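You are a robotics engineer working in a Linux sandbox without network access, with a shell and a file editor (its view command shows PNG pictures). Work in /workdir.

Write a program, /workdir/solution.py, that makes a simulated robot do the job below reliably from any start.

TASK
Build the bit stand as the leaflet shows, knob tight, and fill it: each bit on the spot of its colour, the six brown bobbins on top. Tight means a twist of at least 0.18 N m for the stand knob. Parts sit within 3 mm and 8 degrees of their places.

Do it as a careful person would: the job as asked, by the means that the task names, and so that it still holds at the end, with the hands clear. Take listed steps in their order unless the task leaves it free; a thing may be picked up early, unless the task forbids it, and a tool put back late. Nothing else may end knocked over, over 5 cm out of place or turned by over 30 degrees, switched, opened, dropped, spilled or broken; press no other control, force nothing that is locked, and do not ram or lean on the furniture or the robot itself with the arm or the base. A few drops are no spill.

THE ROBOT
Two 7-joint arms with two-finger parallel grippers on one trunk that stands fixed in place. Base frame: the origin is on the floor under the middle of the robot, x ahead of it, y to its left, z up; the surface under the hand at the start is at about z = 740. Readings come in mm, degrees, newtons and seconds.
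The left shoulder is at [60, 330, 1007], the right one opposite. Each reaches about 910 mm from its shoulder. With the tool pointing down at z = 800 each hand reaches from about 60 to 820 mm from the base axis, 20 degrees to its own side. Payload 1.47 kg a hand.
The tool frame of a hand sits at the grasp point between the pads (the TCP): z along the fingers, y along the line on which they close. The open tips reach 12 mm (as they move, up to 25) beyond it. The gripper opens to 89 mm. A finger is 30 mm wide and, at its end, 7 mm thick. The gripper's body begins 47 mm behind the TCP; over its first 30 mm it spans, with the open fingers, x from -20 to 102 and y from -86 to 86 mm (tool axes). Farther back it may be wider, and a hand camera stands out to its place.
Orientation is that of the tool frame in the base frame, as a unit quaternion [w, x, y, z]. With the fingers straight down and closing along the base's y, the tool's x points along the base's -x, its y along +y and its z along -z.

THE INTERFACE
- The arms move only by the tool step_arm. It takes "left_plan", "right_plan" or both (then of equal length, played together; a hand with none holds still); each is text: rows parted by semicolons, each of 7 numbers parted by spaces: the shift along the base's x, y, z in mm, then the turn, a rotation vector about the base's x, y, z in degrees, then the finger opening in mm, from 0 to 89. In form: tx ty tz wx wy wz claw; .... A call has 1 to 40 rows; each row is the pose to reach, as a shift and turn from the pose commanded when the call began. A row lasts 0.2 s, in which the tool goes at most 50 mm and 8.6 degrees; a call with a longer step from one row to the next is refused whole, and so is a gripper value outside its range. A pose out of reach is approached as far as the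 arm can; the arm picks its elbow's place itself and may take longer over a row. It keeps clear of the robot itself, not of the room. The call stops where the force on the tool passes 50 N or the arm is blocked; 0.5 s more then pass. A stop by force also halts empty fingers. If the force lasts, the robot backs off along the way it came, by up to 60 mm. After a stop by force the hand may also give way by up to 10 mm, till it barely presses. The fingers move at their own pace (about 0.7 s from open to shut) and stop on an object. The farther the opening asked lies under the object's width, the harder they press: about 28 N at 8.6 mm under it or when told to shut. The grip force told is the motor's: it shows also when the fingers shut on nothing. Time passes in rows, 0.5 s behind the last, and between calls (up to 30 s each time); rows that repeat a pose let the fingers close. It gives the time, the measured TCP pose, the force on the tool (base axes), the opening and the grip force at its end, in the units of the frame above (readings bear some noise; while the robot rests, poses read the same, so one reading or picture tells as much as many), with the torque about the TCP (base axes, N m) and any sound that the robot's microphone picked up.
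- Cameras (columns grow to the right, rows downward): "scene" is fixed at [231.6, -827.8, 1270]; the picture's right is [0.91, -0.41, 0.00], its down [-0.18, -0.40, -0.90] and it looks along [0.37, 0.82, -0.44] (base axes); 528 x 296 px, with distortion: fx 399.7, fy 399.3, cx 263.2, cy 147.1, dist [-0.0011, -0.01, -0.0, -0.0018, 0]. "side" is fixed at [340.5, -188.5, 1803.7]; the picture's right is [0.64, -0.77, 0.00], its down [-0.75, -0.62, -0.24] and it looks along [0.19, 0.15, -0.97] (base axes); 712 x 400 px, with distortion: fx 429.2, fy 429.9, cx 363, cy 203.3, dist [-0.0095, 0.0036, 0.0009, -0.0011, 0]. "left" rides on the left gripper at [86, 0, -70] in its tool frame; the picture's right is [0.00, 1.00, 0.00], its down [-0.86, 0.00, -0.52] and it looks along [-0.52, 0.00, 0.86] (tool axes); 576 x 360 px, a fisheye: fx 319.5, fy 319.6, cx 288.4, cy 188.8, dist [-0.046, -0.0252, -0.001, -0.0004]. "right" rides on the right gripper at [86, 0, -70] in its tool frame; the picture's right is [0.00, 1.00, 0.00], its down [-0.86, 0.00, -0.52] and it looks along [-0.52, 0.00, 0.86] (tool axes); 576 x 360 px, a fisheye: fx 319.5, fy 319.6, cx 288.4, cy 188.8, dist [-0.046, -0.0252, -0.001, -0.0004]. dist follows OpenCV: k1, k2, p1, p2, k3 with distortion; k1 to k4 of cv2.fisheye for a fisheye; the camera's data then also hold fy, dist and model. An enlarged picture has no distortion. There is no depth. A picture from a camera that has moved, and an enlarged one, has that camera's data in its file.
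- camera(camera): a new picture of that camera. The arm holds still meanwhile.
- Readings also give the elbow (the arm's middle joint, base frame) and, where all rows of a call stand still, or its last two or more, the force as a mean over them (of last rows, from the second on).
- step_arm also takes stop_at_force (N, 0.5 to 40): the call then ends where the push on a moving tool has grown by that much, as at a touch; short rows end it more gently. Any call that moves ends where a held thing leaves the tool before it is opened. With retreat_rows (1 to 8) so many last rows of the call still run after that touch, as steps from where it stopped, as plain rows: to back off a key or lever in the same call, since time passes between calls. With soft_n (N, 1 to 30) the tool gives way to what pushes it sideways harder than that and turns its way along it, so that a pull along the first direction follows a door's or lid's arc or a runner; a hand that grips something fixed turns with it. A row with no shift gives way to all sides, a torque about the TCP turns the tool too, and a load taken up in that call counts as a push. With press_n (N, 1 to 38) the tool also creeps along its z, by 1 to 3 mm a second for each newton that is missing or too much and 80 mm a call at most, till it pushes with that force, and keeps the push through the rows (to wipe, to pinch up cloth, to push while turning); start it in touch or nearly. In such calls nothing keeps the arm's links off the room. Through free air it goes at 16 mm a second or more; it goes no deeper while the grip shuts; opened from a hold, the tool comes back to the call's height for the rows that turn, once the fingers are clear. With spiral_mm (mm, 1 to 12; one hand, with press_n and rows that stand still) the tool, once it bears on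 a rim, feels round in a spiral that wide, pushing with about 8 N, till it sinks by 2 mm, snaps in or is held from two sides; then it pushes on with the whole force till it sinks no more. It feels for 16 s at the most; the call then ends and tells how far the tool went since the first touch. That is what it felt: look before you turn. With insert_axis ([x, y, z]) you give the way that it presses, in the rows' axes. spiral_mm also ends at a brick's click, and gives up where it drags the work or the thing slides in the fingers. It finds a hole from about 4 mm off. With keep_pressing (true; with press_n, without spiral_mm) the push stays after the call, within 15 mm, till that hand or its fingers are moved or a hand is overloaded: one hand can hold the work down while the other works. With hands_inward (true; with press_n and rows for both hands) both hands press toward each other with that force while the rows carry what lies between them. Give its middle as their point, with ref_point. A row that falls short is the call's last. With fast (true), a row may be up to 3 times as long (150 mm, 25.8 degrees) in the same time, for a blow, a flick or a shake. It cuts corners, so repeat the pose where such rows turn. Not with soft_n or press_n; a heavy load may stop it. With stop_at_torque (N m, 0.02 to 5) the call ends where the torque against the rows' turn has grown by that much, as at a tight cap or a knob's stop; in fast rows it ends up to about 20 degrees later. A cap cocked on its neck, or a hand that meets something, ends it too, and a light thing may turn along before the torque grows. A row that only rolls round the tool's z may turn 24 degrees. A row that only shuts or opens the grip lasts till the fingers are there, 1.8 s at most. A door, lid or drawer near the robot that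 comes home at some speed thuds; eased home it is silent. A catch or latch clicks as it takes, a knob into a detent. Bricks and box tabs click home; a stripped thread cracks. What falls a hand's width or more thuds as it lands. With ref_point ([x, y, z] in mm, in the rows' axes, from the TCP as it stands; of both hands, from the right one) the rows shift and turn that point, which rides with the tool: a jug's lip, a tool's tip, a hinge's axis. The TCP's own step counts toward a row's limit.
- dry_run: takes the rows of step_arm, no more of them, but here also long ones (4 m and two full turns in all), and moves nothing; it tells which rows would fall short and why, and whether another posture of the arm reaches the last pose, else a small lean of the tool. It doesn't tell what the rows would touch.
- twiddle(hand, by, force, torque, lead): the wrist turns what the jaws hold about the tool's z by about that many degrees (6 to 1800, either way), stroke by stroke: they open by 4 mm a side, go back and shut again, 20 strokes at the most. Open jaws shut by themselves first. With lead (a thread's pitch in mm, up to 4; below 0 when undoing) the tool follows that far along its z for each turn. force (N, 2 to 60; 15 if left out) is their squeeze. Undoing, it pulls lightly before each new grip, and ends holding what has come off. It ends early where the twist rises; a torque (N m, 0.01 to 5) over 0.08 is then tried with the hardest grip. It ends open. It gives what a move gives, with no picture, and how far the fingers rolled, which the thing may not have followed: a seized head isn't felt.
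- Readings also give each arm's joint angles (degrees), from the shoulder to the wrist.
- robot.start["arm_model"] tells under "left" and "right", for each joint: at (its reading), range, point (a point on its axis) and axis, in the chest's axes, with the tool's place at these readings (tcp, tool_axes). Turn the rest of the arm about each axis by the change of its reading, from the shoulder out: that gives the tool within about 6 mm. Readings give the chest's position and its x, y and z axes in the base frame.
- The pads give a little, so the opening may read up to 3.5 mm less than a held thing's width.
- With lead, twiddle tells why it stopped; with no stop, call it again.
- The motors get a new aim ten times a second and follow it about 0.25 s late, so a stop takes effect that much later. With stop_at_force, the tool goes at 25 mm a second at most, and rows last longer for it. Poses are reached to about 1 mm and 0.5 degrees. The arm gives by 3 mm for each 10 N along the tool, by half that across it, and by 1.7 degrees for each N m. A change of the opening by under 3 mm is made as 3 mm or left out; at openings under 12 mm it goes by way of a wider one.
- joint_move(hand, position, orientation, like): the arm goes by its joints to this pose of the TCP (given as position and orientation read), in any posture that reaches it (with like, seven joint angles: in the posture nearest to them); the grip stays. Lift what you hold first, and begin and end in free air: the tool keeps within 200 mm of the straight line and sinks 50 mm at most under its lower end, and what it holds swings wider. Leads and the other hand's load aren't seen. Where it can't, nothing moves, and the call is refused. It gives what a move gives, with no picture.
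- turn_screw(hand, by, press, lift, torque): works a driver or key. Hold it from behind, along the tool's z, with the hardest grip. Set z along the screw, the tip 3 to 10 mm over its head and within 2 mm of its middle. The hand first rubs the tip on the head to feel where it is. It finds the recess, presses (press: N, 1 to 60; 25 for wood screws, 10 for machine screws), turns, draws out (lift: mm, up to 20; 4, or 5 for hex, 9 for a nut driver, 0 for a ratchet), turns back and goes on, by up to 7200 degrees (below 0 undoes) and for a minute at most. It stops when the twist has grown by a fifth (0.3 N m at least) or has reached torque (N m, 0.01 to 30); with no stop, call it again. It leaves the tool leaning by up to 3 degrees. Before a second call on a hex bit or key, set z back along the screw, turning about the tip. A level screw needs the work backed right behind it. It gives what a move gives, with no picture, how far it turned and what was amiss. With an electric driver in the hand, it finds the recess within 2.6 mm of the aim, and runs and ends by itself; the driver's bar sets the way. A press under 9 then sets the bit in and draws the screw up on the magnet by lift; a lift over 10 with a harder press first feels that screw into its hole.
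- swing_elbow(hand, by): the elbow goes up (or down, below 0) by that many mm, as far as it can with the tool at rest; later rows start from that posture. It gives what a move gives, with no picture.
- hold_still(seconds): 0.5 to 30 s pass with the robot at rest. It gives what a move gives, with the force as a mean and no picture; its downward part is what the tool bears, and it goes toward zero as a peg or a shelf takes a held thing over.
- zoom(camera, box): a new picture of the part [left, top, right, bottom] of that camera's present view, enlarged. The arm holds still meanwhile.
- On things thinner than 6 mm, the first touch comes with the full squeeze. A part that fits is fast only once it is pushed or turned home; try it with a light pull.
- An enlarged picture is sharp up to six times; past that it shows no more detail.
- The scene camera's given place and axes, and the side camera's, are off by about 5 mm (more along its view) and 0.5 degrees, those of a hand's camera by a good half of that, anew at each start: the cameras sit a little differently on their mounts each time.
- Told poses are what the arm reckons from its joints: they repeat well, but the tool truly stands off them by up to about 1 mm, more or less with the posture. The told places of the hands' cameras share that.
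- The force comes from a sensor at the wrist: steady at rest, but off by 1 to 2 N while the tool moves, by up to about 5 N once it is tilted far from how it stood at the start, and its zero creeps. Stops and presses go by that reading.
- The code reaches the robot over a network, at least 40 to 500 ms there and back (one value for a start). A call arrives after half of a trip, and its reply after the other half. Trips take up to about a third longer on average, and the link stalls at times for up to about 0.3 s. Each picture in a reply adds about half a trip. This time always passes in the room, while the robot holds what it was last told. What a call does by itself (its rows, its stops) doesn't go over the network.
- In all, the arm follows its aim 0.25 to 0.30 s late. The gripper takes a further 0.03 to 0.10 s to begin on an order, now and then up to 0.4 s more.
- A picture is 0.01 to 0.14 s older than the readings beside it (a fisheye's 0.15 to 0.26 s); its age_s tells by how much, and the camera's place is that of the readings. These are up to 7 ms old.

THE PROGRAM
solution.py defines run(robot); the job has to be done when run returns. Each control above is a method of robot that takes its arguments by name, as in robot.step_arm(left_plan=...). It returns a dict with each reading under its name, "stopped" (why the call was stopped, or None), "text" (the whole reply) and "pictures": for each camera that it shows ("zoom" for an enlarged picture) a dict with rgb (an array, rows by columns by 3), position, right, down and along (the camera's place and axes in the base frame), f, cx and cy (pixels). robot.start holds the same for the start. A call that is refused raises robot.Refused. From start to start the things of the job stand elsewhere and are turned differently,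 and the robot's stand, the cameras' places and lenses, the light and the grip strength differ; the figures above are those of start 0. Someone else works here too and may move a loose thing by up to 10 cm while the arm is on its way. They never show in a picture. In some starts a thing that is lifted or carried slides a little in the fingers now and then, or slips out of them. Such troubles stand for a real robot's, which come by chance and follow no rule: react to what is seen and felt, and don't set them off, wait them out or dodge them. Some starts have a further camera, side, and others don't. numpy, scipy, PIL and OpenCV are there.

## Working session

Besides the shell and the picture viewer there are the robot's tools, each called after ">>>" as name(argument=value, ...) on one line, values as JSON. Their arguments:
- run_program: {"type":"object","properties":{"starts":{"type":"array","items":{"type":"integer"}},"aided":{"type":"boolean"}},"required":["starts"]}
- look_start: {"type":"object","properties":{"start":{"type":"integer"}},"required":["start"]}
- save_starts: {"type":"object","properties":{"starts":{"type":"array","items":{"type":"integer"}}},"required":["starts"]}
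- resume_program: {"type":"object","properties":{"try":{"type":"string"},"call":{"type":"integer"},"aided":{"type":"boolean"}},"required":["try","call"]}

Start 0 reads:
t: 0.0
left_position: [436.3, 154.4, 1052.2]
left_orientation: [0.0, 0.0, 1.0, 0.0]
left_ft_force: [0.0, 0.0, 0.0]
left_moment: [0.0, 0.0, 0.0]
left_grip_width: 88.8
left_gripper_force: 0.0
left_joint angles: [40.2, -12.8, -13.5, 116.0, -3.1, 76.5, -152.3]
left_elbow: [56.0, 349.0, 1304.1]
right_position: [394.7, -241.6, 1077.8]
right_orientation: [0.001, -0.001, 1.0, 0.0]
right_ft_force: [0.0, 0.0, 0.0]
right_moment: [0.0, 0.0, 0.0]
right_grip_width: 88.8
right_gripper_force: 0.0
right_joint angles: [76.1, -39.7, -42.5, 121.9, -25.6, 89.6, -139.0]
right_elbow: [57.2, -490.8, 1257.0]
chest position: [-0.0, 0.1, 1006.9]
chest axes: [[1.0, 0.0004, 0.0], [-0.0004, 1.0, 0.0], [0.0, 0.0, 1.0]]
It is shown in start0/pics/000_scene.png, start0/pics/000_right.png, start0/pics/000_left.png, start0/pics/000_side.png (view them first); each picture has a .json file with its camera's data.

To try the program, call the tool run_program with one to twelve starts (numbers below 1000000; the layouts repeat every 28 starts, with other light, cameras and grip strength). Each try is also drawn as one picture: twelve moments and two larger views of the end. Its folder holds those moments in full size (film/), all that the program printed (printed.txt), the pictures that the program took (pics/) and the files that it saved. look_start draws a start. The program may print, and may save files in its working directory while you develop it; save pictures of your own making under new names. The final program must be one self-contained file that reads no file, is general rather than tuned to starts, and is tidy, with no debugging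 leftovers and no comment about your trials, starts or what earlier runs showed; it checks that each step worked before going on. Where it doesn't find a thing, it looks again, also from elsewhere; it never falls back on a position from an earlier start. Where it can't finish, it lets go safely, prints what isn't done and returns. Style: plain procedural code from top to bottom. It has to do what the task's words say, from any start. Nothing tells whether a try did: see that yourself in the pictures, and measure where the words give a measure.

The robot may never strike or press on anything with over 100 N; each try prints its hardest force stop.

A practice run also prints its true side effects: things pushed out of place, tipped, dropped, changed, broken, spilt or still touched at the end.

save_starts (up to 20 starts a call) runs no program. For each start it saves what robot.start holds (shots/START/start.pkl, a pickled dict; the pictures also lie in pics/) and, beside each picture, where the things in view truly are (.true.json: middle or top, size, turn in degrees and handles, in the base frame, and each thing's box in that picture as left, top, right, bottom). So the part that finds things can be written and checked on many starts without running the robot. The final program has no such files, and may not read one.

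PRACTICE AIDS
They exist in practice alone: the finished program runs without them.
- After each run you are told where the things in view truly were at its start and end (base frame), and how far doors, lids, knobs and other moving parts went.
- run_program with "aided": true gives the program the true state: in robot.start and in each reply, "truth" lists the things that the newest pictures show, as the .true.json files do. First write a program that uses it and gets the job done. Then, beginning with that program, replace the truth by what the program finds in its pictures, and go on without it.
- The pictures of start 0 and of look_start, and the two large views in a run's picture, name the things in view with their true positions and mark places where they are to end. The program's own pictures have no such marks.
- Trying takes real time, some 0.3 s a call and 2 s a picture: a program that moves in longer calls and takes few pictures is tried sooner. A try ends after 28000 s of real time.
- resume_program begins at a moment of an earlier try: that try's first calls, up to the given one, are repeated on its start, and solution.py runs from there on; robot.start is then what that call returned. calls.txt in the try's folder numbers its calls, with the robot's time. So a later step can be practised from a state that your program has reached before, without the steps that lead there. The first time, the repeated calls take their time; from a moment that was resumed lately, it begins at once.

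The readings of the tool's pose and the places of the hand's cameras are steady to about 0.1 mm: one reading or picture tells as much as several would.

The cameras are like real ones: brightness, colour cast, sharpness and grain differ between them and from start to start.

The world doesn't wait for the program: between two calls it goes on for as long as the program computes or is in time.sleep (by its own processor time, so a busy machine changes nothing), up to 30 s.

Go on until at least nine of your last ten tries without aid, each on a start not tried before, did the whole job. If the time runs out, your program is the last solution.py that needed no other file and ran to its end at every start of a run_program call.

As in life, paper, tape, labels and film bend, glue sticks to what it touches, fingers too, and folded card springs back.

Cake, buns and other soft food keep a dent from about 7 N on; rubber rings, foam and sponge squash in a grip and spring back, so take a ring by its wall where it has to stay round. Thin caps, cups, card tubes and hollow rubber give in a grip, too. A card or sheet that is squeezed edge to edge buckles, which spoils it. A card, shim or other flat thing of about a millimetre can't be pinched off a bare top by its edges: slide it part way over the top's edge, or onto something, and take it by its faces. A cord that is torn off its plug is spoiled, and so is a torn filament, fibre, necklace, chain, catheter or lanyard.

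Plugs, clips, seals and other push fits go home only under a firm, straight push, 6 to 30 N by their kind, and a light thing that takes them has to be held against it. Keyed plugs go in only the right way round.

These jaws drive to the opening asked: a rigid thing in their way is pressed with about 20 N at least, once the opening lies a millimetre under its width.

```bash
cd /workdir; ls -laR . | head -100; nproc; python3 -c "import cv2, numpy, scipy; print(cv2.__version__, numpy.__version__, scipy.__version__)"
```

```text
.:
total 16
drwxr-xr-x  4 agent agent 4096 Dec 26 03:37 .
drwxr-xr-x 22 root  root  4096 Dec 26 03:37 ..
drwxr-xr-x  2 agent agent 4096 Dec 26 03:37 pics
drwxr-xr-x  3 agent agent 4096 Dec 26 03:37 start0

./pics:
total 8
drwxr-xr-x 2 agent agent 4096 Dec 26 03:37 .
drwxr-xr-x 4 agent agent 4096 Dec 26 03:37 ..

./start0:
total 12
drwxr-xr-x 3 agent agent 4096 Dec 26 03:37 .
drwxr-xr-x 4 agent agent 4096 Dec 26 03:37 ..
drwxr-xr-x 2 agent agent 4096 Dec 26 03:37 pics

./start0/pics:
total 1160
drwxr-xr-x 2 agent agent   4096 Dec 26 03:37 .
drwxr-xr-x 3 agent agent   4096 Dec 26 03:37 ..
-rw-r--r-- 1 agent agent    271 Jan  1  1970 000_left.json
-rw-r--r-- 1 agent agent 327196 Jan  1  1970 000_left.png
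-rw-r--r-- 1 agent agent    271 Jan  1  1970 000_right.json
-rw-r--r-- 1 agent agent 277474 Jan  1  1970 000_right.png
-rw-r--r-- 1 agent agent    271 Jan  1  1970 000_scene.json
-rw-r--r-- 1 agent agent 207001 Jan  1  1970 000_scene.png
-rw-r--r-- 1 agent agent    276 Jan  1  1970 000_side.json
-rw-r--r-- 1 agent agent 347264 Jan  1  1970 000_side.png
2
4.12.0 2.3.5 1.16.1
```

View /workdir/start0/pics/000_scene.png

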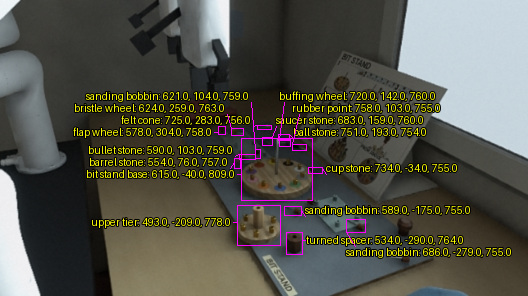

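View /workdir/start0/pics/000_side.png

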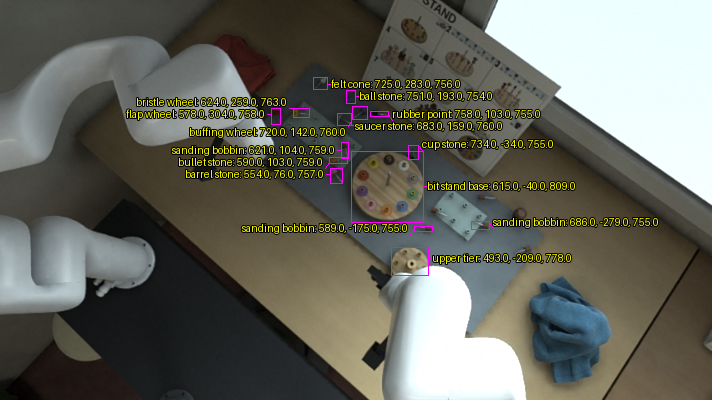

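View /workdir/start0/pics/000_left.png

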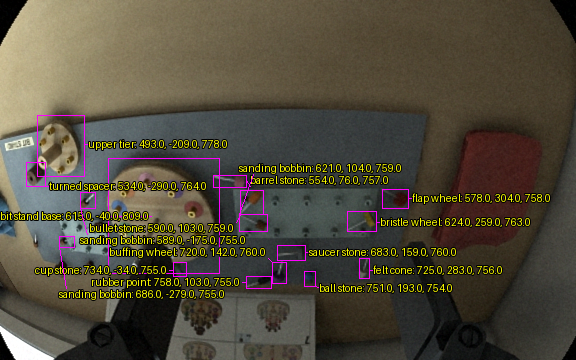

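View /workdir/start0/pics/000_right.png

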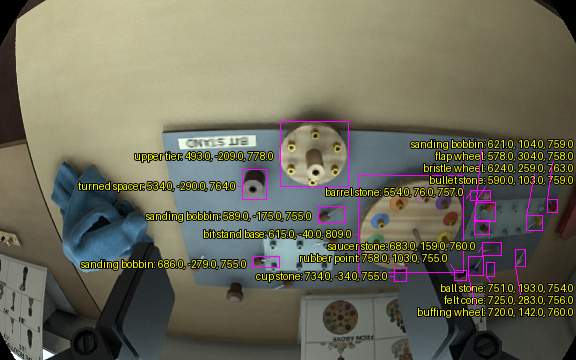

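>>> save_starts(starts=[0,1,2,3,4,5,6,7,8,9,10,11,12,13])

```text
shots/0: start.pkl, pics/000_scene.true.json, pics/000_right.true.json, pics/000_left.true.json, pics/000_side.true.json
shots/1: start.pkl, pics/000_scene.true.json, pics/000_right.true.json, pics/000_left.true.json, pics/000_side.true.json
shots/2: start.pkl, pics/000_scene.true.json, pics/000_right.true.json, pics/000_left.true.json, pics/000_side.true.json
shots/3: start.pkl, pics/000_scene.true.json, pics/000_right.true.json, pics/000_left.true.json, pics/000_side.true.json
shots/4: start.pkl, pics/000_scene.true.json, pics/000_right.true.json, pics/000_left.true.json, pics/000_side.true.json
shots/5: start.pkl, pics/000_scene.true.json, pics/000_right.true.json, pics/000_left.true.json, pics/000_side.true.json
shots/6: start.pkl, pics/000_scene.true.json, pics/000_right.true.json, pics/000_left.true.json, pics/000_side.true.json
shots/7: start.pkl, pics/000_scene.true.json, pics/000_right.true.json, pics/000_left.true.json, pics/000_side.true.json
shots/8: start.pkl, pics/000_scene.true.json, pics/000_right.true.json, pics/000_left.true.json, pics/000_side.true.json
shots/9: start.pkl, pics/000_scene.true.json, pics/000_right.true.json, pics/000_left.true.json, pics/000_side.true.json
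shots/10: start.pkl, pics/000_scene.true.json, pics/000_right.true.json, pics/000_left.true.json, pics/000_side.true.json
shots/11: start.pkl, pics/000_scene.true.json, pics/000_right.true.json, pics/000_left.true.json, pics/000_side.true.json
shots/12: start.pkl, pics/000_scene.true.json, pics/000_right.true.json, pics/000_left.true.json, pics/000_side.true.json
shots/13: start.pkl, pics/000_scene.true.json, pics/000_right.true.json, pics/000_left.true.json, pics/000_side.true.json
```

```bash
cd /workdir; for f in start0/pics/*.json; do echo $f; cat $f; echo; done; free -g; which gcc g++ cc; python3 --version; pip list 2>/dev/null
```

```text
start0/pics/000_left.json
{"position": [350.2, 154.1, 1122.3], "right": [0.0013, 1.0, 0.0006], "down": [0.8559, -0.0014, 0.5171], "along": [0.5171, -0.0002, -0.8559], "f": 319.5, "cx": 288.4, "cy": 188.8, "fy": 319.6, "dist": [-0.046, -0.0252, -0.001, -0.0004], "model": "fisheye", "age_s": 0.176}
start0/pics/000_right.json
{"position": [309.1, -241.7, 1147.4], "right": [0.0009, 1.0, -0.0009], "down": [0.8554, -0.0003, 0.518], "along": [0.518, -0.0012, -0.8554], "f": 319.5, "cx": 288.4, "cy": 188.8, "fy": 319.6, "dist": [-0.046, -0.0252, -0.001, -0.0004], "model": "fisheye", "age_s": 0.178}
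start0/pics/000_scene.json
{"position": [231.6, -827.8, 1270.0], "right": [0.9112, -0.4119, 0.0], "down": [-0.1812, -0.4008, -0.8981], "along": [0.37, 0.8183, -0.4398], "f": 399.7, "cx": 263.2, "cy": 147.1, "fy": 399.3, "dist": [-0.0011, -0.01, -0.0, -0.0018, 0], "model": "radial", "age_s": 0.019}
start0/pics/000_side.json
{"position": [340.5, -188.5, 1803.7], "right": [0.6377, -0.7703, 0.0], "down": [-0.7475, -0.6189, -0.2412], "along": [0.1858, 0.1538, -0.9705], "f": 429.2, "cx": 363.0, "cy": 203.3, "fy": 429.9, "dist": [-0.0095, 0.0036, 0.0009, -0.0011, 0], "model": "radial", "age_s": 0.028}
               total        used        free      shared  buff/cache   available
Mem:               3           0           3           0           0           3
Swap:              0           0           0
Python 3.13.15which: no gcc in (/usr/local/sbin:/usr/local/bin:/usr/sbin:/usr/bin:/sbin:/bin)
which: no g++ in (/usr/local/sbin:/usr/local/bin:/usr/sbin:/usr/bin:/sbin:/bin)
which: no cc in (/usr/local/sbin:/usr/local/bin:/usr/sbin:/usr/bin:/sbin:/bin)
```

```bash
cd /workdir; ls -la shots/0 shots/0/pics; python3 -c "
import json
for c in ['side','scene']:
    d=json.load(open(f'shots/0/pics/000_{c}.true.json'))
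    print(type(d))
    for x in (d if isinstance(d,list) else d.items()): print(x)
    print()
"; python3 -c "
import pickle
d=pickle.load(open('shots/0/start.pkl','rb'))
for k,v in d.items():
    if k=='pictures': print({c:{a:(b.shape if hasattr(b,'shape') else b) for a,b in p.items()} for c,p in v.items()})
    else: print(k,':',v)
"; python3 -c "
import pkgutil; print(sorted(m.name for m in pkgutil.iter_modules() if 'site-packages' in str(m.module_finder.path)))"
```

```text
shots/0:
total 2528
drwxr-xr-x  3 agent agent    4096 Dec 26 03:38 .
drwxr-xr-x 16 agent agent    4096 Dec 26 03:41 ..
drwxr-xr-x  2 agent agent    4096 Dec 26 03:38 pics
-rw-r--r--  1 agent agent 2572893 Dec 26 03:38 start.pkl

shots/0/pics:
total 1148
drwxr-xr-x 2 agent agent   4096 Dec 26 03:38 .
drwxr-xr-x 3 agent agent   4096 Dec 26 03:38 ..
-rw-r--r-- 1 agent agent    271 Jan  1  1970 000_left.json
-rw-r--r-- 1 agent agent 328468 Jan  1  1970 000_left.png
-rw-r--r-- 1 agent agent   2772 Jan  1  1970 000_left.true.json
-rw-r--r-- 1 agent agent    271 Jan  1  1970 000_right.json
-rw-r--r-- 1 agent agent 262216 Jan  1  1970 000_right.png
-rw-r--r-- 1 agent agent   2780 Jan  1  1970 000_right.true.json
-rw-r--r-- 1 agent agent    271 Jan  1  1970 000_scene.json
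-rw-r--r-- 1 agent agent 191403 Jan  1  1970 000_scene.png
-rw-r--r-- 1 agent agent   2780 Jan  1  1970 000_scene.true.json
-rw-r--r-- 1 agent agent    276 Jan  1  1970 000_side.json
-rw-r--r-- 1 agent agent 341466 Jan  1  1970 000_side.png
-rw-r--r-- 1 agent agent   2748 Jan  1  1970 000_side.true.json
<class 'dict'>
('time_s', 0.0)
('things', [{'name': 'bit stand base', 'centre': [615.0, -40.0, 809.0], 'size': [180.0, 180.0, 120.0], 'yaw': -90.0, 'tilt': 0, 'foot_top_z': [749.0, 869.0], 'box': [351, 151, 423, 222]}, {'name': 'barrel stone', 'centre': [554.0, 76.0, 757.0], 'size': [16.0, 16.0, 43.0], 'yaw': 167.0, 'tilt': 90, 'foot_top_z': [749.0, 765.0], 'box': [330, 168, 342, 183]}, {'name': 'bullet stone', 'centre': [590.0, 103.0, 759.0], 'size': [13.0, 13.0, 48.0], 'yaw': -130.0, 'tilt': 90, 'foot_top_z': [753.0, 766.0], 'box': [329, 157, 347, 163]}, {'name': 'ball stone', 'centre': [751.0, 193.0, 754.0], 'size': [16.0, 16.0, 44.0], 'yaw': -73.0, 'tilt': 79, 'foot_top_z': [742.0, 766.0], 'box': [346, 90, 355, 103]}, {'name': 'cup stone', 'centre': [734.0, -34.0, 755.0], 'size': [19.0, 19.0, 42.0], 'yaw': -76.0, 'tilt': 79, 'foot_top_z': [741.0, 768.0], 'box': [408, 145, 418, 159]}, {'name': 'saucer stone', 'centre': [683.0, 159.0, 760.0], 'size': [22.0, 22.0, 41.0], 'yaw': -172.0, 'tilt': 90, 'foot_top_z': [749.0, 771.0], 'box': [337, 113, 351, 125]}, {'name': 'felt cone', 'centre': [725.0, 283.0, 756.0], 'size': [14.0, 14.0, 48.0], 'yaw': 85.0, 'tilt': 90, 'foot_top_z': [749.0, 763.0], 'box': [313, 77, 327, 89]}, {'name': 'rubber point', 'centre': [758.0, 103.0, 755.0], 'size': [12.0, 12.0, 47.0], 'yaw': -151.0, 'tilt': 90, 'foot_top_z': [749.0, 761.0], 'box': [370, 111, 388, 116]}, {'name': 'bristle wheel', 'centre': [624.0, 259.0, 763.0], 'size': [21.0, 21.0, 41.0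], 'yaw': -147.0, 'tilt': 90, 'foot_top_z': [753.0, 774.0], 'box': [293, 108, 309, 117]}, {'name': 'flap wheel', 'centre': [578.0, 304.0, 758.0], 'size': [19.0, 19.0, 42.0], 'yaw': 150.0, 'tilt': 90, 'foot_top_z': [749.0, 768.0], 'box': [271, 108, 280, 124]}, {'name': 'buffing wheel', 'centre': [720.0, 142.0, 760.0], 'size': [22.0, 22.0, 41.0], 'yaw': 78.0, 'tilt': 90, 'foot_top_z': [749.0, 771.0], 'box': [352, 106, 367, 119]}, {'name': 'turned spacer', 'centre': [534.0, -290.0, 764.0], 'size': [29.0, 30.0, 30.0], 'yaw': -26.0, 'tilt': 0, 'foot_top_z': [749.0, 779.0]}, {'name': 'upper tier', 'centre': [493.0, -209.0, 778.0], 'size': [90.0, 90.0, 58.0], 'yaw': 89.0, 'tilt': 0, 'foot_top_z': [749.0, 807.0], 'box': [391, 247, 428, 275]}, {'name': 'sanding bobbin', 'centre': [621.0, 104.0, 759.0], 'size': [13.0, 13.0, 42.0], 'yaw': 147.0, 'tilt': 90, 'foot_top_z': [753.0, 766.0], 'box': [341, 142, 348, 158]}, {'name': 'sanding bobbin', 'centre': [589.0, -175.0, 755.0], 'size': [13.0, 13.0, 42.0], 'yaw': 33.0, 'tilt': 90, 'foot_top_z': [749.0, 762.0], 'box': [414, 226, 432, 231]}, {'name': 'sanding bobbin', 'centre': [686.0, -279.0, 755.0], 'size': [13.0, 13.0, 42.0], 'yaw': 21.0, 'tilt': 90, 'foot_top_z': [749.0, 762.0], 'box': [471, 221, 489, 229]}])

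<class 'dict'>
('time_s', 0.0)
('things', [{'name': 'bit stand base', 'centre': [615.0, -40.0, 809.0], 'size': [180.0, 180.0, 120.0], 'yaw': -90.0, 'tilt': 0, 'foot_top_z': [749.0, 869.0], 'box': [241, 138, 312, 200]}, {'name': 'barrel stone', 'centre': [554.0, 76.0, 757.0], 'size': [16.0, 16.0, 43.0], 'yaw': 167.0, 'tilt': 90, 'foot_top_z': [749.0, 765.0], 'box': [234, 158, 240, 168]}, {'name': 'bullet stone', 'centre': [590.0, 103.0, 759.0], 'size': [13.0, 13.0, 48.0], 'yaw': -130.0, 'tilt': 90, 'foot_top_z': [753.0, 766.0], 'box': [239, 154, 255, 159]}, {'name': 'ball stone', 'centre': [751.0, 193.0, 754.0], 'size': [16.0, 16.0, 44.0], 'yaw': -73.0, 'tilt': 79, 'foot_top_z': [742.0, 766.0], 'box': [278, 134, 289, 140]}, {'name': 'cup stone', 'centre': [734.0, -34.0, 755.0], 'size': [19.0, 19.0, 42.0], 'yaw': -76.0, 'tilt': 79, 'foot_top_z': [741.0, 768.0], 'box': [308, 167, 322, 173]}, {'name': 'saucer stone', 'centre': [683.0, 159.0, 760.0], 'size': [22.0, 22.0, 41.0], 'yaw': -172.0, 'tilt': 90, 'foot_top_z': [749.0, 771.0], 'box': [262, 137, 272, 145]}, {'name': 'felt cone', 'centre': [725.0, 283.0, 756.0], 'size': [14.0, 14.0, 48.0], 'yaw': 85.0, 'tilt': 90, 'foot_top_z': [749.0, 763.0], 'box': [257, 125, 271, 129]}, {'name': 'rubber point', 'centre': [758.0, 103.0, 755.0], 'size': [12.0, 12.0, 47.0], 'yaw': -151.0, 'tilt': 90, 'foot_top_z': [749.0, 761.0], 'box': [292, 144, 306, 150]}, {'name': 'bristle wheel', 'centre': [624.0, 259.0, 763.0], 'size': [21.0, 21.0, 41.0], 'yaw': -147.0, 'tilt': 90, 'foot_top_z': [753.0, 774.0], 'box': [231, 128, 243, 135]}, {'name': 'flap wheel', 'centre': [578.0, 304.0, 758.0], 'size': [19.0, 19.0, 42.0], 'yaw': 150.0, 'tilt': 90, 'foot_top_z': [749.0, 768.0], 'box': [218, 126, 225, 134]}, {'name': 'buffing wheel', 'centre': [720.0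, 142.0, 760.0], 'size': [22.0, 22.0, 41.0], 'yaw': 78.0, 'tilt': 90, 'foot_top_z': [749.0, 771.0], 'box': [279, 139, 290, 146]}, {'name': 'turned spacer', 'centre': [534.0, -290.0, 764.0], 'size': [29.0, 30.0, 30.0], 'yaw': -26.0, 'tilt': 0, 'foot_top_z': [749.0, 779.0], 'box': [286, 232, 302, 254]}, {'name': 'upper tier', 'centre': [493.0, -209.0, 778.0], 'size': [90.0, 90.0, 58.0], 'yaw': 89.0, 'tilt': 0, 'foot_top_z': [749.0, 807.0], 'box': [237, 205, 280, 245]}, {'name': 'sanding bobbin', 'centre': [621.0, 104.0, 759.0], 'size': [13.0, 13.0, 42.0], 'yaw': 147.0, 'tilt': 90, 'foot_top_z': [753.0, 766.0], 'box': [255, 149, 260, 158]}, {'name': 'sanding bobbin', 'centre': [589.0, -175.0, 755.0], 'size': [13.0, 13.0, 42.0], 'yaw': 33.0, 'tilt': 90, 'foot_top_z': [749.0, 762.0], 'box': [284, 206, 301, 215]}, {'name': 'sanding bobbin', 'centre': [686.0, -279.0, 755.0], 'size': [13.0, 13.0, 42.0], 'yaw': 21.0, 'tilt': 90, 'foot_top_z': [749.0, 762.0], 'box': [346, 219, 365, 232]}])

stopped : None
text : t: 0.0
left_position: [436.3, 154.4, 1052.2]
left_orientation: [0.0, 0.0, 1.0, 0.0]
left_ft_force: [0.0, 0.0, 0.0]
left_moment: [0.0, 0.0, 0.0]
left_grip_width: 88.8
left_gripper_force: 0.0
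left_joint angles: [40.2, -12.8, -13.5, 116.0, -3.1, 76.5, -152.3]
left_elbow: [56.0, 349.0, 1304.1]
right_position: [394.7, -241.6, 1077.8]
right_orientation: [0.001, -0.001, 1.0, 0.0]
right_ft_force: [0.0, 0.0, 0.0]
right_moment: [0.0, 0.0, 0.0]
right_grip_width: 88.8
right_gripper_force: 0.0
right_joint angles: [76.1, -39.7, -42.5, 121.9, -25.6, 89.6, -139.0]
right_elbow: [57.2, -490.8, 1257.0]
chest position: [-0.0, 0.1, 1006.9]
chest axes: [[1.0, 0.0004, 0.0], [-0.0004, 1.0, 0.0], [0.0, 0.0, 1.0]]
t : 0.0
left_position : [436.3, 154.4, 1052.2]
left_orientation : [0.0, 0.0, 1.0, 0.0]
left_ft_force : [0.0, 0.0, 0.0]
left_moment : [0.0, 0.0, 0.0]
left_grip_width : 88.8
left_gripper_force : 0.0
left_joint angles : [40.2, -12.8, -13.5, 116.0, -3.1, 76.5, -152.3]
left_elbow : [56.0, 349.0, 1304.1]
right_position : [394.7, -241.6, 1077.8]
right_orientation : [0.001, -0.001, 1.0, 0.0]
right_ft_force : [0.0, 0.0, 0.0]
right_moment : [0.0, 0.0, 0.0]
right_grip_width : 88.8
right_gripper_force : 0.0
right_joint angles : [76.1, -39.7, -42.5, 121.9, -25.6, 89.6, -139.0]
right_elbow : [57.2, -490.8, 1257.0]
chest position : [-0.0, 0.1, 1006.9]
chest axes : [[1.0, 0.0004, 0.0], [-0.0004, 1.0, 0.0], [0.0, 0.0, 1.0]]
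{'scene': {'position': (3,), 'right': (3,), 'down': (3,), 'along': (3,), 'f': 399.7, 'cx': 263.2, 'cy': 147.1, 'fy': 399.3, 'dist': (5,), 'model': 'radial', 'age_s': 0.019, 'rgb': (296, 528, 3)}, 'right': {'position': (3,), 'right': (3,), 'down': (3,), 'along': (3,), 'f': 319.5, 'cx': 288.4, 'cy': 188.8, 'fy': 319.6, 'dist': (4,), 'model': 'fisheye', 'age_s': 0.178, 'rgb': (360, 576, 3)}, 'left': {'position': (3,), 'right': (3,), 'down': (3,), 'along': (3,), 'f': 319.5, 'cx': 288.4, 'cy': 188.8, 'fy': 319.6, 'dist': (4,), 'model': 'fisheye', 'age_s': 0.176, 'rgb': (360, 576, 3)}, 'side': {'position': (3,), 'right': (3,), 'down': (3,), 'along': (3,), 'f': 429.2, 'cx': 363.0, 'cy': 203.3, 'fy': 429.9, 'dist': (5,), 'model': 'radial', 'age_s': 0.028, 'rgb': (400, 712, 3)}}
arm_model : {'left': {'at': [40.23, -12.77, -13.54, 115.99, -3.06, 76.5, -152.26], 'range': [[-175.0, 175.0], [-116.0, 118.0], [-175.0, 175.0], [-3.0, 181.0], [-175.0, 175.0], [-95.0, 178.0], [-175.0, 175.0]], 'point': [[60.0, 330.0, 0.0], [60.0, 330.0, 0.0], [10.6, 371.8, 285.8], [56.5, 349.1, 297.0], [369.2, 189.4, 292.0], [369.2, 189.4, 292.0], [436.4, 154.1, 195.0]], 'axis': [[0.0, 0.0, -1.0], [0.6458, 0.7635, 0.0], [0.1687, -0.1427, -0.9753], [0.4535, 0.8898, -0.0517], [-0.8606, 0.4523, 0.2343], [0.4652, 0.8852, 0.0002], [0.0006, -0.0006, 1.0]], 'slides': [False, False, False, False, False, False, False], 'tcp': [436.3, 154.2, 45.2], 'tool_axes': [[-1.0, -0.0002, 0.0006], [-0.0002, 1.0, 0.0006], [-0.0006, 0.0006, -1.0]]}, 'right': {'at': [76.07, -39.7, -42.53, 121.92, -25.64, 89.57, -139.0], 'range': [[-175.0, 175.0], [-116.0, 118.0], [-175.0, 175.0], [-3.0, 181.0], [-175.0, 175.0], [-95.0, 178.0], [-175.0, 175.0]], 'point': [[60.0, -330.0, 0.0], [60.0, -330.0, 0.0], [14.9, -511.6, 225.4], [56.5, -491.3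, 250.1], [337.2, -291.3, 317.6], [337.2, -291.3, 317.6], [394.6, -241.5, 220.6]], 'axis': [[0.0, 0.0, 1.0], [-0.9706, 0.2408, 0.0], [-0.1538, -0.62, 0.7694], [-0.59, 0.6823, 0.4318], [0.7541, 0.6567, -0.0072], [-0.6567, 0.7542, -0.001], [0.0009, -0.0006, -1.0]], 'slides': [False, False, False, False, False, False, False], 'tcp': [394.7, -241.5, 70.8], 'tool_axes': [[-1.0, -0.0009, -0.0009], [-0.0009, 1.0, -0.0006], [0.0009, -0.0006, -1.0]]}}
['OpenGL', 'PIL', 'absl', 'etils', 'fsspec', 'glfw', 'importlib_resources', 'mujoco', 'numpy', 'scipy', 'typing_extensions', 'zipp']
```

```bash
cd /workdir; cat > montage.py <<'E'
import sys, cv2, numpy as np
def montage(files, cols, out, scale=1.0, labels=None):
    ims=[cv2.imread(f) if isinstance(f,str) else f for f in files]
    h=max(i.shape[0] for i in ims); w=max(i.shape[1] for i in ims)
    rows=(len(ims)+cols-1)//cols
    M=np.zeros((rows*h,cols*w,3),np.uint8)
    for k,i in enumerate(ims):
        y,x=(k//cols)*h,(k%cols)*w
        M[y:y+i.shape[0],x:x+i.shape[1]]=i
        if labels: cv2.putText(M,str(labels[k]),(x+4,y+16),cv2.FONT_HERSHEY_SIMPLEX,0.5,(0,255,255),1)
    if scale!=1: M=cv2.resize(M,None,fx=scale,fy=scale,interpolation=cv2.INTER_AREA if scale<1 else cv2.INTER_CUBIC)
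    cv2.imwrite(out,M)
if __name__=='__main__':
    montage(sys.argv[4:],int(sys.argv[1]),sys.argv[2],float(sys.argv[3]),[f.split('/')[-1] for f in sys.argv[4:]])
E
mkdir -p tmp; python3 -c "
from montage import *
montage([f'shots/{i}/pics/000_right.png' for i in range(12)],3,'tmp/m.png',1,list(range(12)))
montage([f'shots/{i}/pics/000_scene.png' for i in range(12)],3,'tmp/m2.png',1,list(range(12)))
"
cat > solution.py <<'E'
def run(robot):
    r=robot.zoom(camera='side',box=[370,0,570,170])
    r=robot.zoom(camera='scene',box=[320,40,460,200])
    r=robot.zoom(camera='side',box=[330,130,450,230])
    r=robot.zoom(camera='side',box=[410,170,540,270])
    r=robot.zoom(camera='side',box=[260,70,390,190])
    r=robot.zoom(camera='right',box=[220,110,360,220])
    r=robot.zoom(camera='right',box=[350,170,480,280])
    r=robot.zoom(camera='right',box=[215,200,355,310])
    r=robot.zoom(camera='left',box=[200,160,420,300])
    print(r['text'])
    print({k:v for k,v in r['pictures']['zoom'].items() if k!='rgb'}, r['pictures']['zoom']['rgb'].shape)
E
```

```text
(no output)
```

>>> run_program(starts=[0], aided=true)

```text
start 0: the program ran to its end; ended at 2 s after 9 calls; force stops 0; side effects: none; picture: runs/002_start0/film.png
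truly, at the start (base frame, mm): bit stand base middle [615.0, -40.0, 809.0], turned -90.0 degrees; barrel stone middle [554.0, 76.0, 757.0], turned 167.0 degrees; bullet stone middle [590.0, 103.0, 759.0], turned -130.0 degrees; ball stone middle [751.0, 193.0, 754.0], turned -73.0 degrees; cup stone middle [734.0, -34.0, 755.0], turned -76.0 degrees; saucer stone middle [683.0, 159.0, 760.0], turned -172.0 degrees; felt cone middle [725.0, 283.0, 756.0], turned 85.0 degrees; rubber point middle [758.0, 103.0, 755.0], turned -151.0 degrees; bristle wheel middle [624.0, 259.0, 763.0], turned -147.0 degrees; flap wheel middle [578.0, 304.0, 758.0], turned 150.0 degrees; buffing wheel middle [720.0, 142.0, 760.0], turned 78.0 degrees; turned spacer middle [534.0, -290.0, 764.0], turned -26.0 degrees; upper tier middle [493.0, -209.0, 778.0], turned 89.0 degrees; sanding bobbin middle [621.0, 104.0, 759.0], turned 147.0 degrees; sanding bobbin middle [589.0, -175.0, 755.0], turned 33.0 degrees; sanding bobbin middle [686.0, -279.0, 755.0], turned 21.0 degrees
truly, at the end (base frame, mm): bit stand base middle [615.0, -40.0, 809.0], turned -90.0 degrees; barrel stone middle [554.0, 76.0, 757.0], turned 167.0 degrees; bullet stone middle [590.0, 103.0, 759.0], turned -130.0 degrees; ball stone middle [751.0, 193.0, 754.0], turned -73.0 degrees; cup stone middle [734.0, -34.0, 755.0], turned -76.0 degrees; saucer stone middle [683.0, 159.0, 760.0], turned -172.0 degrees; felt cone middle [725.0, 283.0, 756.0], turned 85.0 degrees; rubber point middle [758.0, 103.0, 755.0], turned -151.0 degrees; bristle wheel middle [624.0, 259.0, 763.0], turned -147.0 degrees; flap wheel middle [578.0, 304.0, 758.0], turned 150.0 degrees; buffing wheel middle [720.0, 142.0, 760.0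], turned 78.0 degrees; turned spacer middle [534.0, -290.0, 764.0], turned -26.0 degrees; upper tier middle [493.0, -209.0, 778.0], turned 89.0 degrees; sanding bobbin middle [621.0, 104.0, 759.0], turned 147.0 degrees; sanding bobbin middle [589.0, -175.0, 755.0], turned 33.0 degrees; sanding bobbin middle [686.0, -279.0, 755.0], turned 21.0 degrees
2.35 times; it has an f, cx and cy of its own
{'position': array([ 350.2,  154. , 1122.3]), 'right': array([1.7e-03, 1.0e+00, 6.0e-04]), 'down': array([ 0.856 , -0.0017,  0.5171]), 'along': array([ 5.171e-01, -4.000e-04, -8.560e-01]), 'f': 751.7, 'cx': 225.2, 'cy': 176.3, 'age_s': 0.174} (576, 576, 3)
```

View /workdir/tmp/m.png

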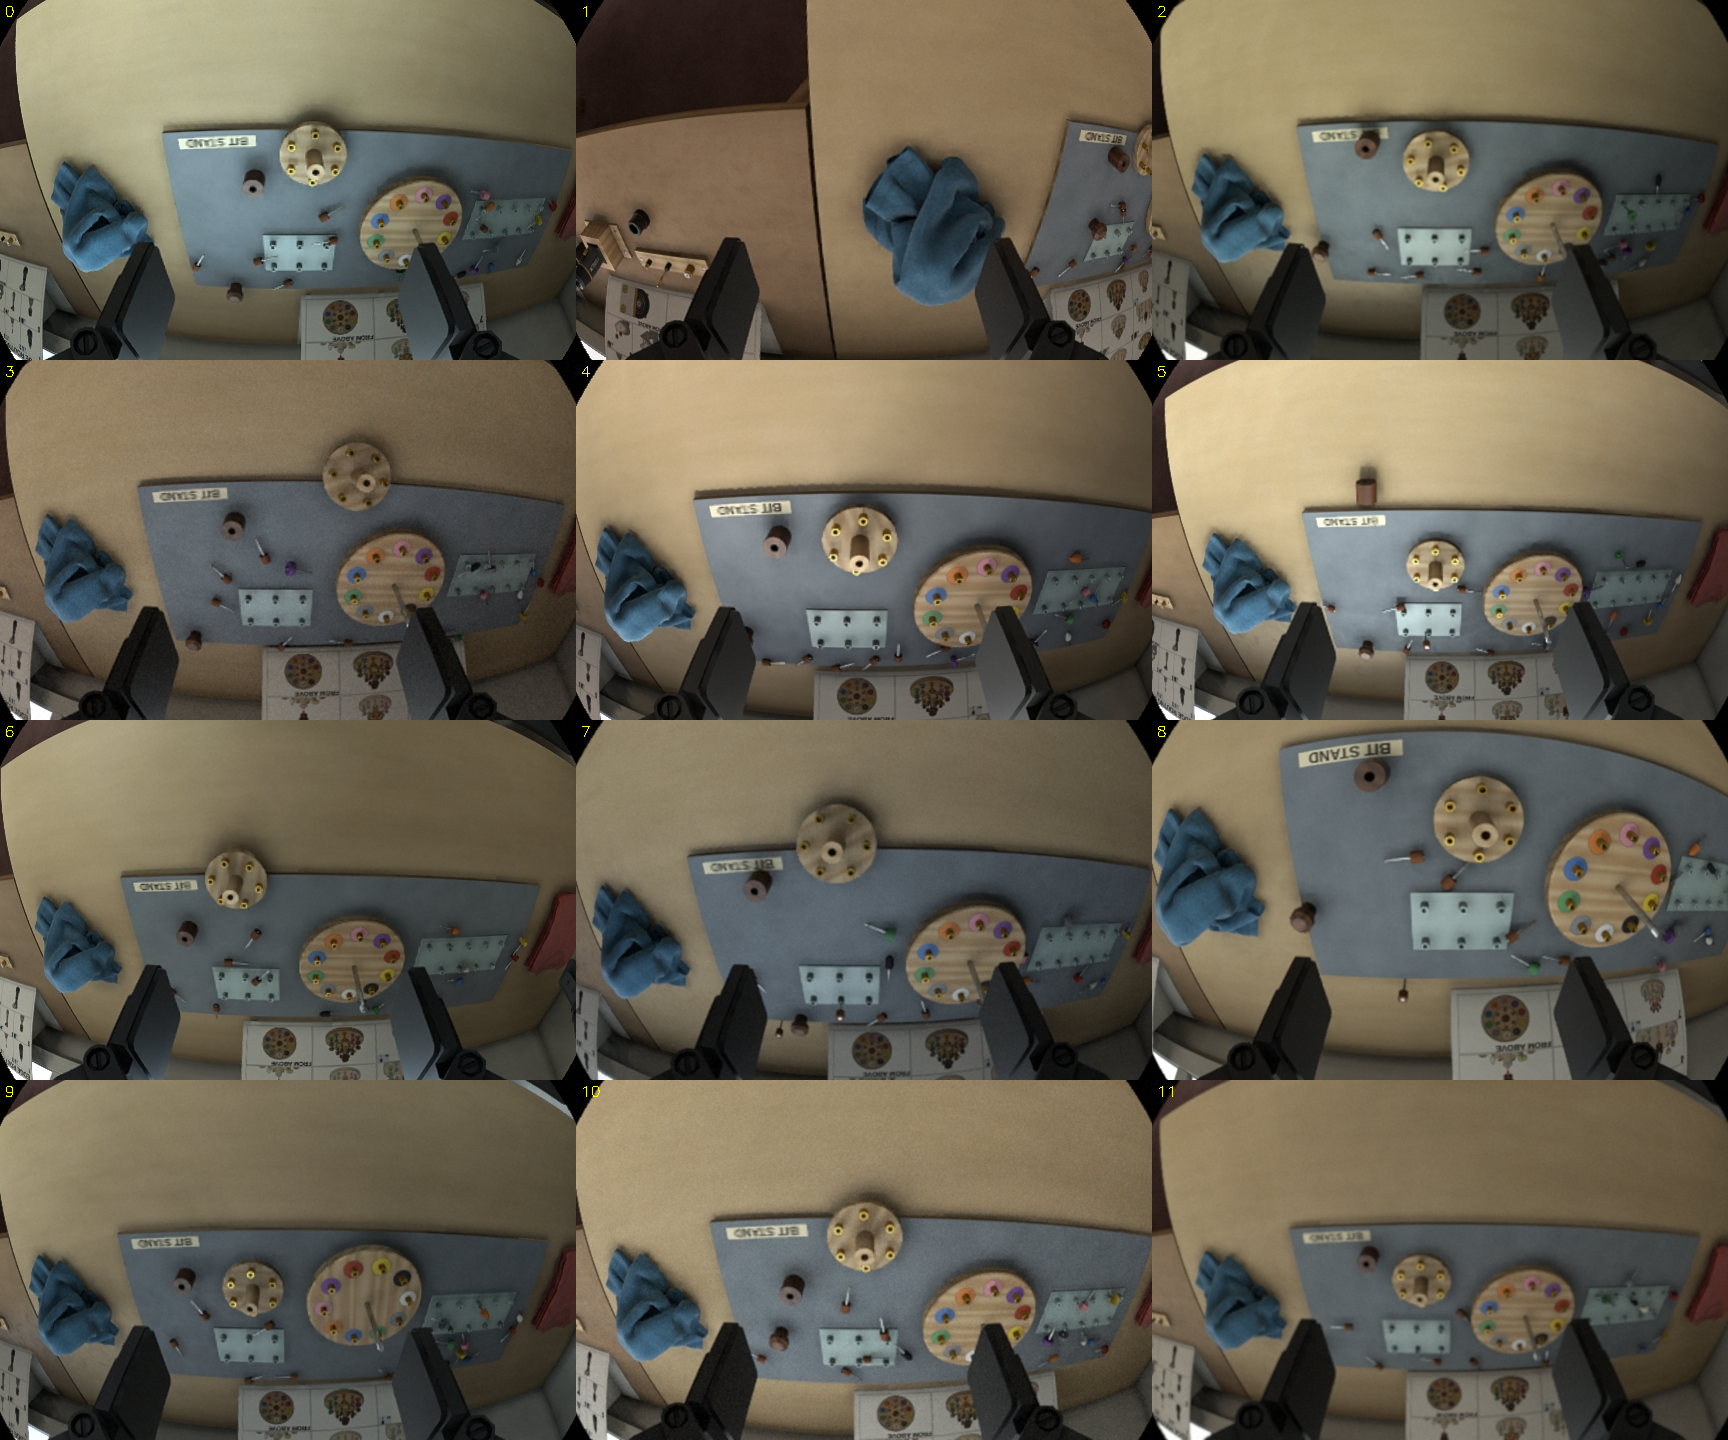

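```bash
cd /workdir; ls -R runs/002_start0; cat runs/002_start0/calls.txt; cat runs/002_start0/printed.txt; python3 montage.py 3 tmp/m.png 1 runs/002_start0/pics/*zoom*.png
```

```text
runs/002_start0:
calls.txt
film
film.png
pics
printed.txt
solution.py

runs/002_start0/film:
00_0s.png
01_0s.png
02_0s.png
03_0s.png
04_0s.png
05_0s.png
06_2s.png
07_2s.png
08_2s.png
09_2s.png
10_2s.png
11_2s.png

runs/002_start0/pics:
000_left.json
000_left.png
000_right.json
000_right.png
000_scene.json
000_scene.png
000_side.json
000_side.png
001_zoom.json
001_zoom.png
002_zoom.json
002_zoom.png
003_zoom.json
003_zoom.png
004_zoom.json
004_zoom.png
005_zoom.json
005_zoom.png
006_zoom.json
006_zoom.png
007_zoom.json
007_zoom.png
008_zoom.json
008_zoom.png
009_zoom.json
009_zoom.png
1 0.1 s zoom
2 0.3 s zoom
3 0.4 s zoom
4 0.6 s zoom
5 0.8 s zoom
6 0.9 s zoom
7 1.1 s zoom
8 1.2 s zoom
9 1.4 s zoom
2.35 times; it has an f, cx and cy of its own
{'position': array([ 350.2,  154. , 1122.3]), 'right': array([1.7e-03, 1.0e+00, 6.0e-04]), 'down': array([ 0.856 , -0.0017,  0.5171]), 'along': array([ 5.171e-01, -4.000e-04, -8.560e-01]), 'f': 751.7, 'cx': 225.2, 'cy': 176.3, 'age_s': 0.174} (576, 576, 3)
```

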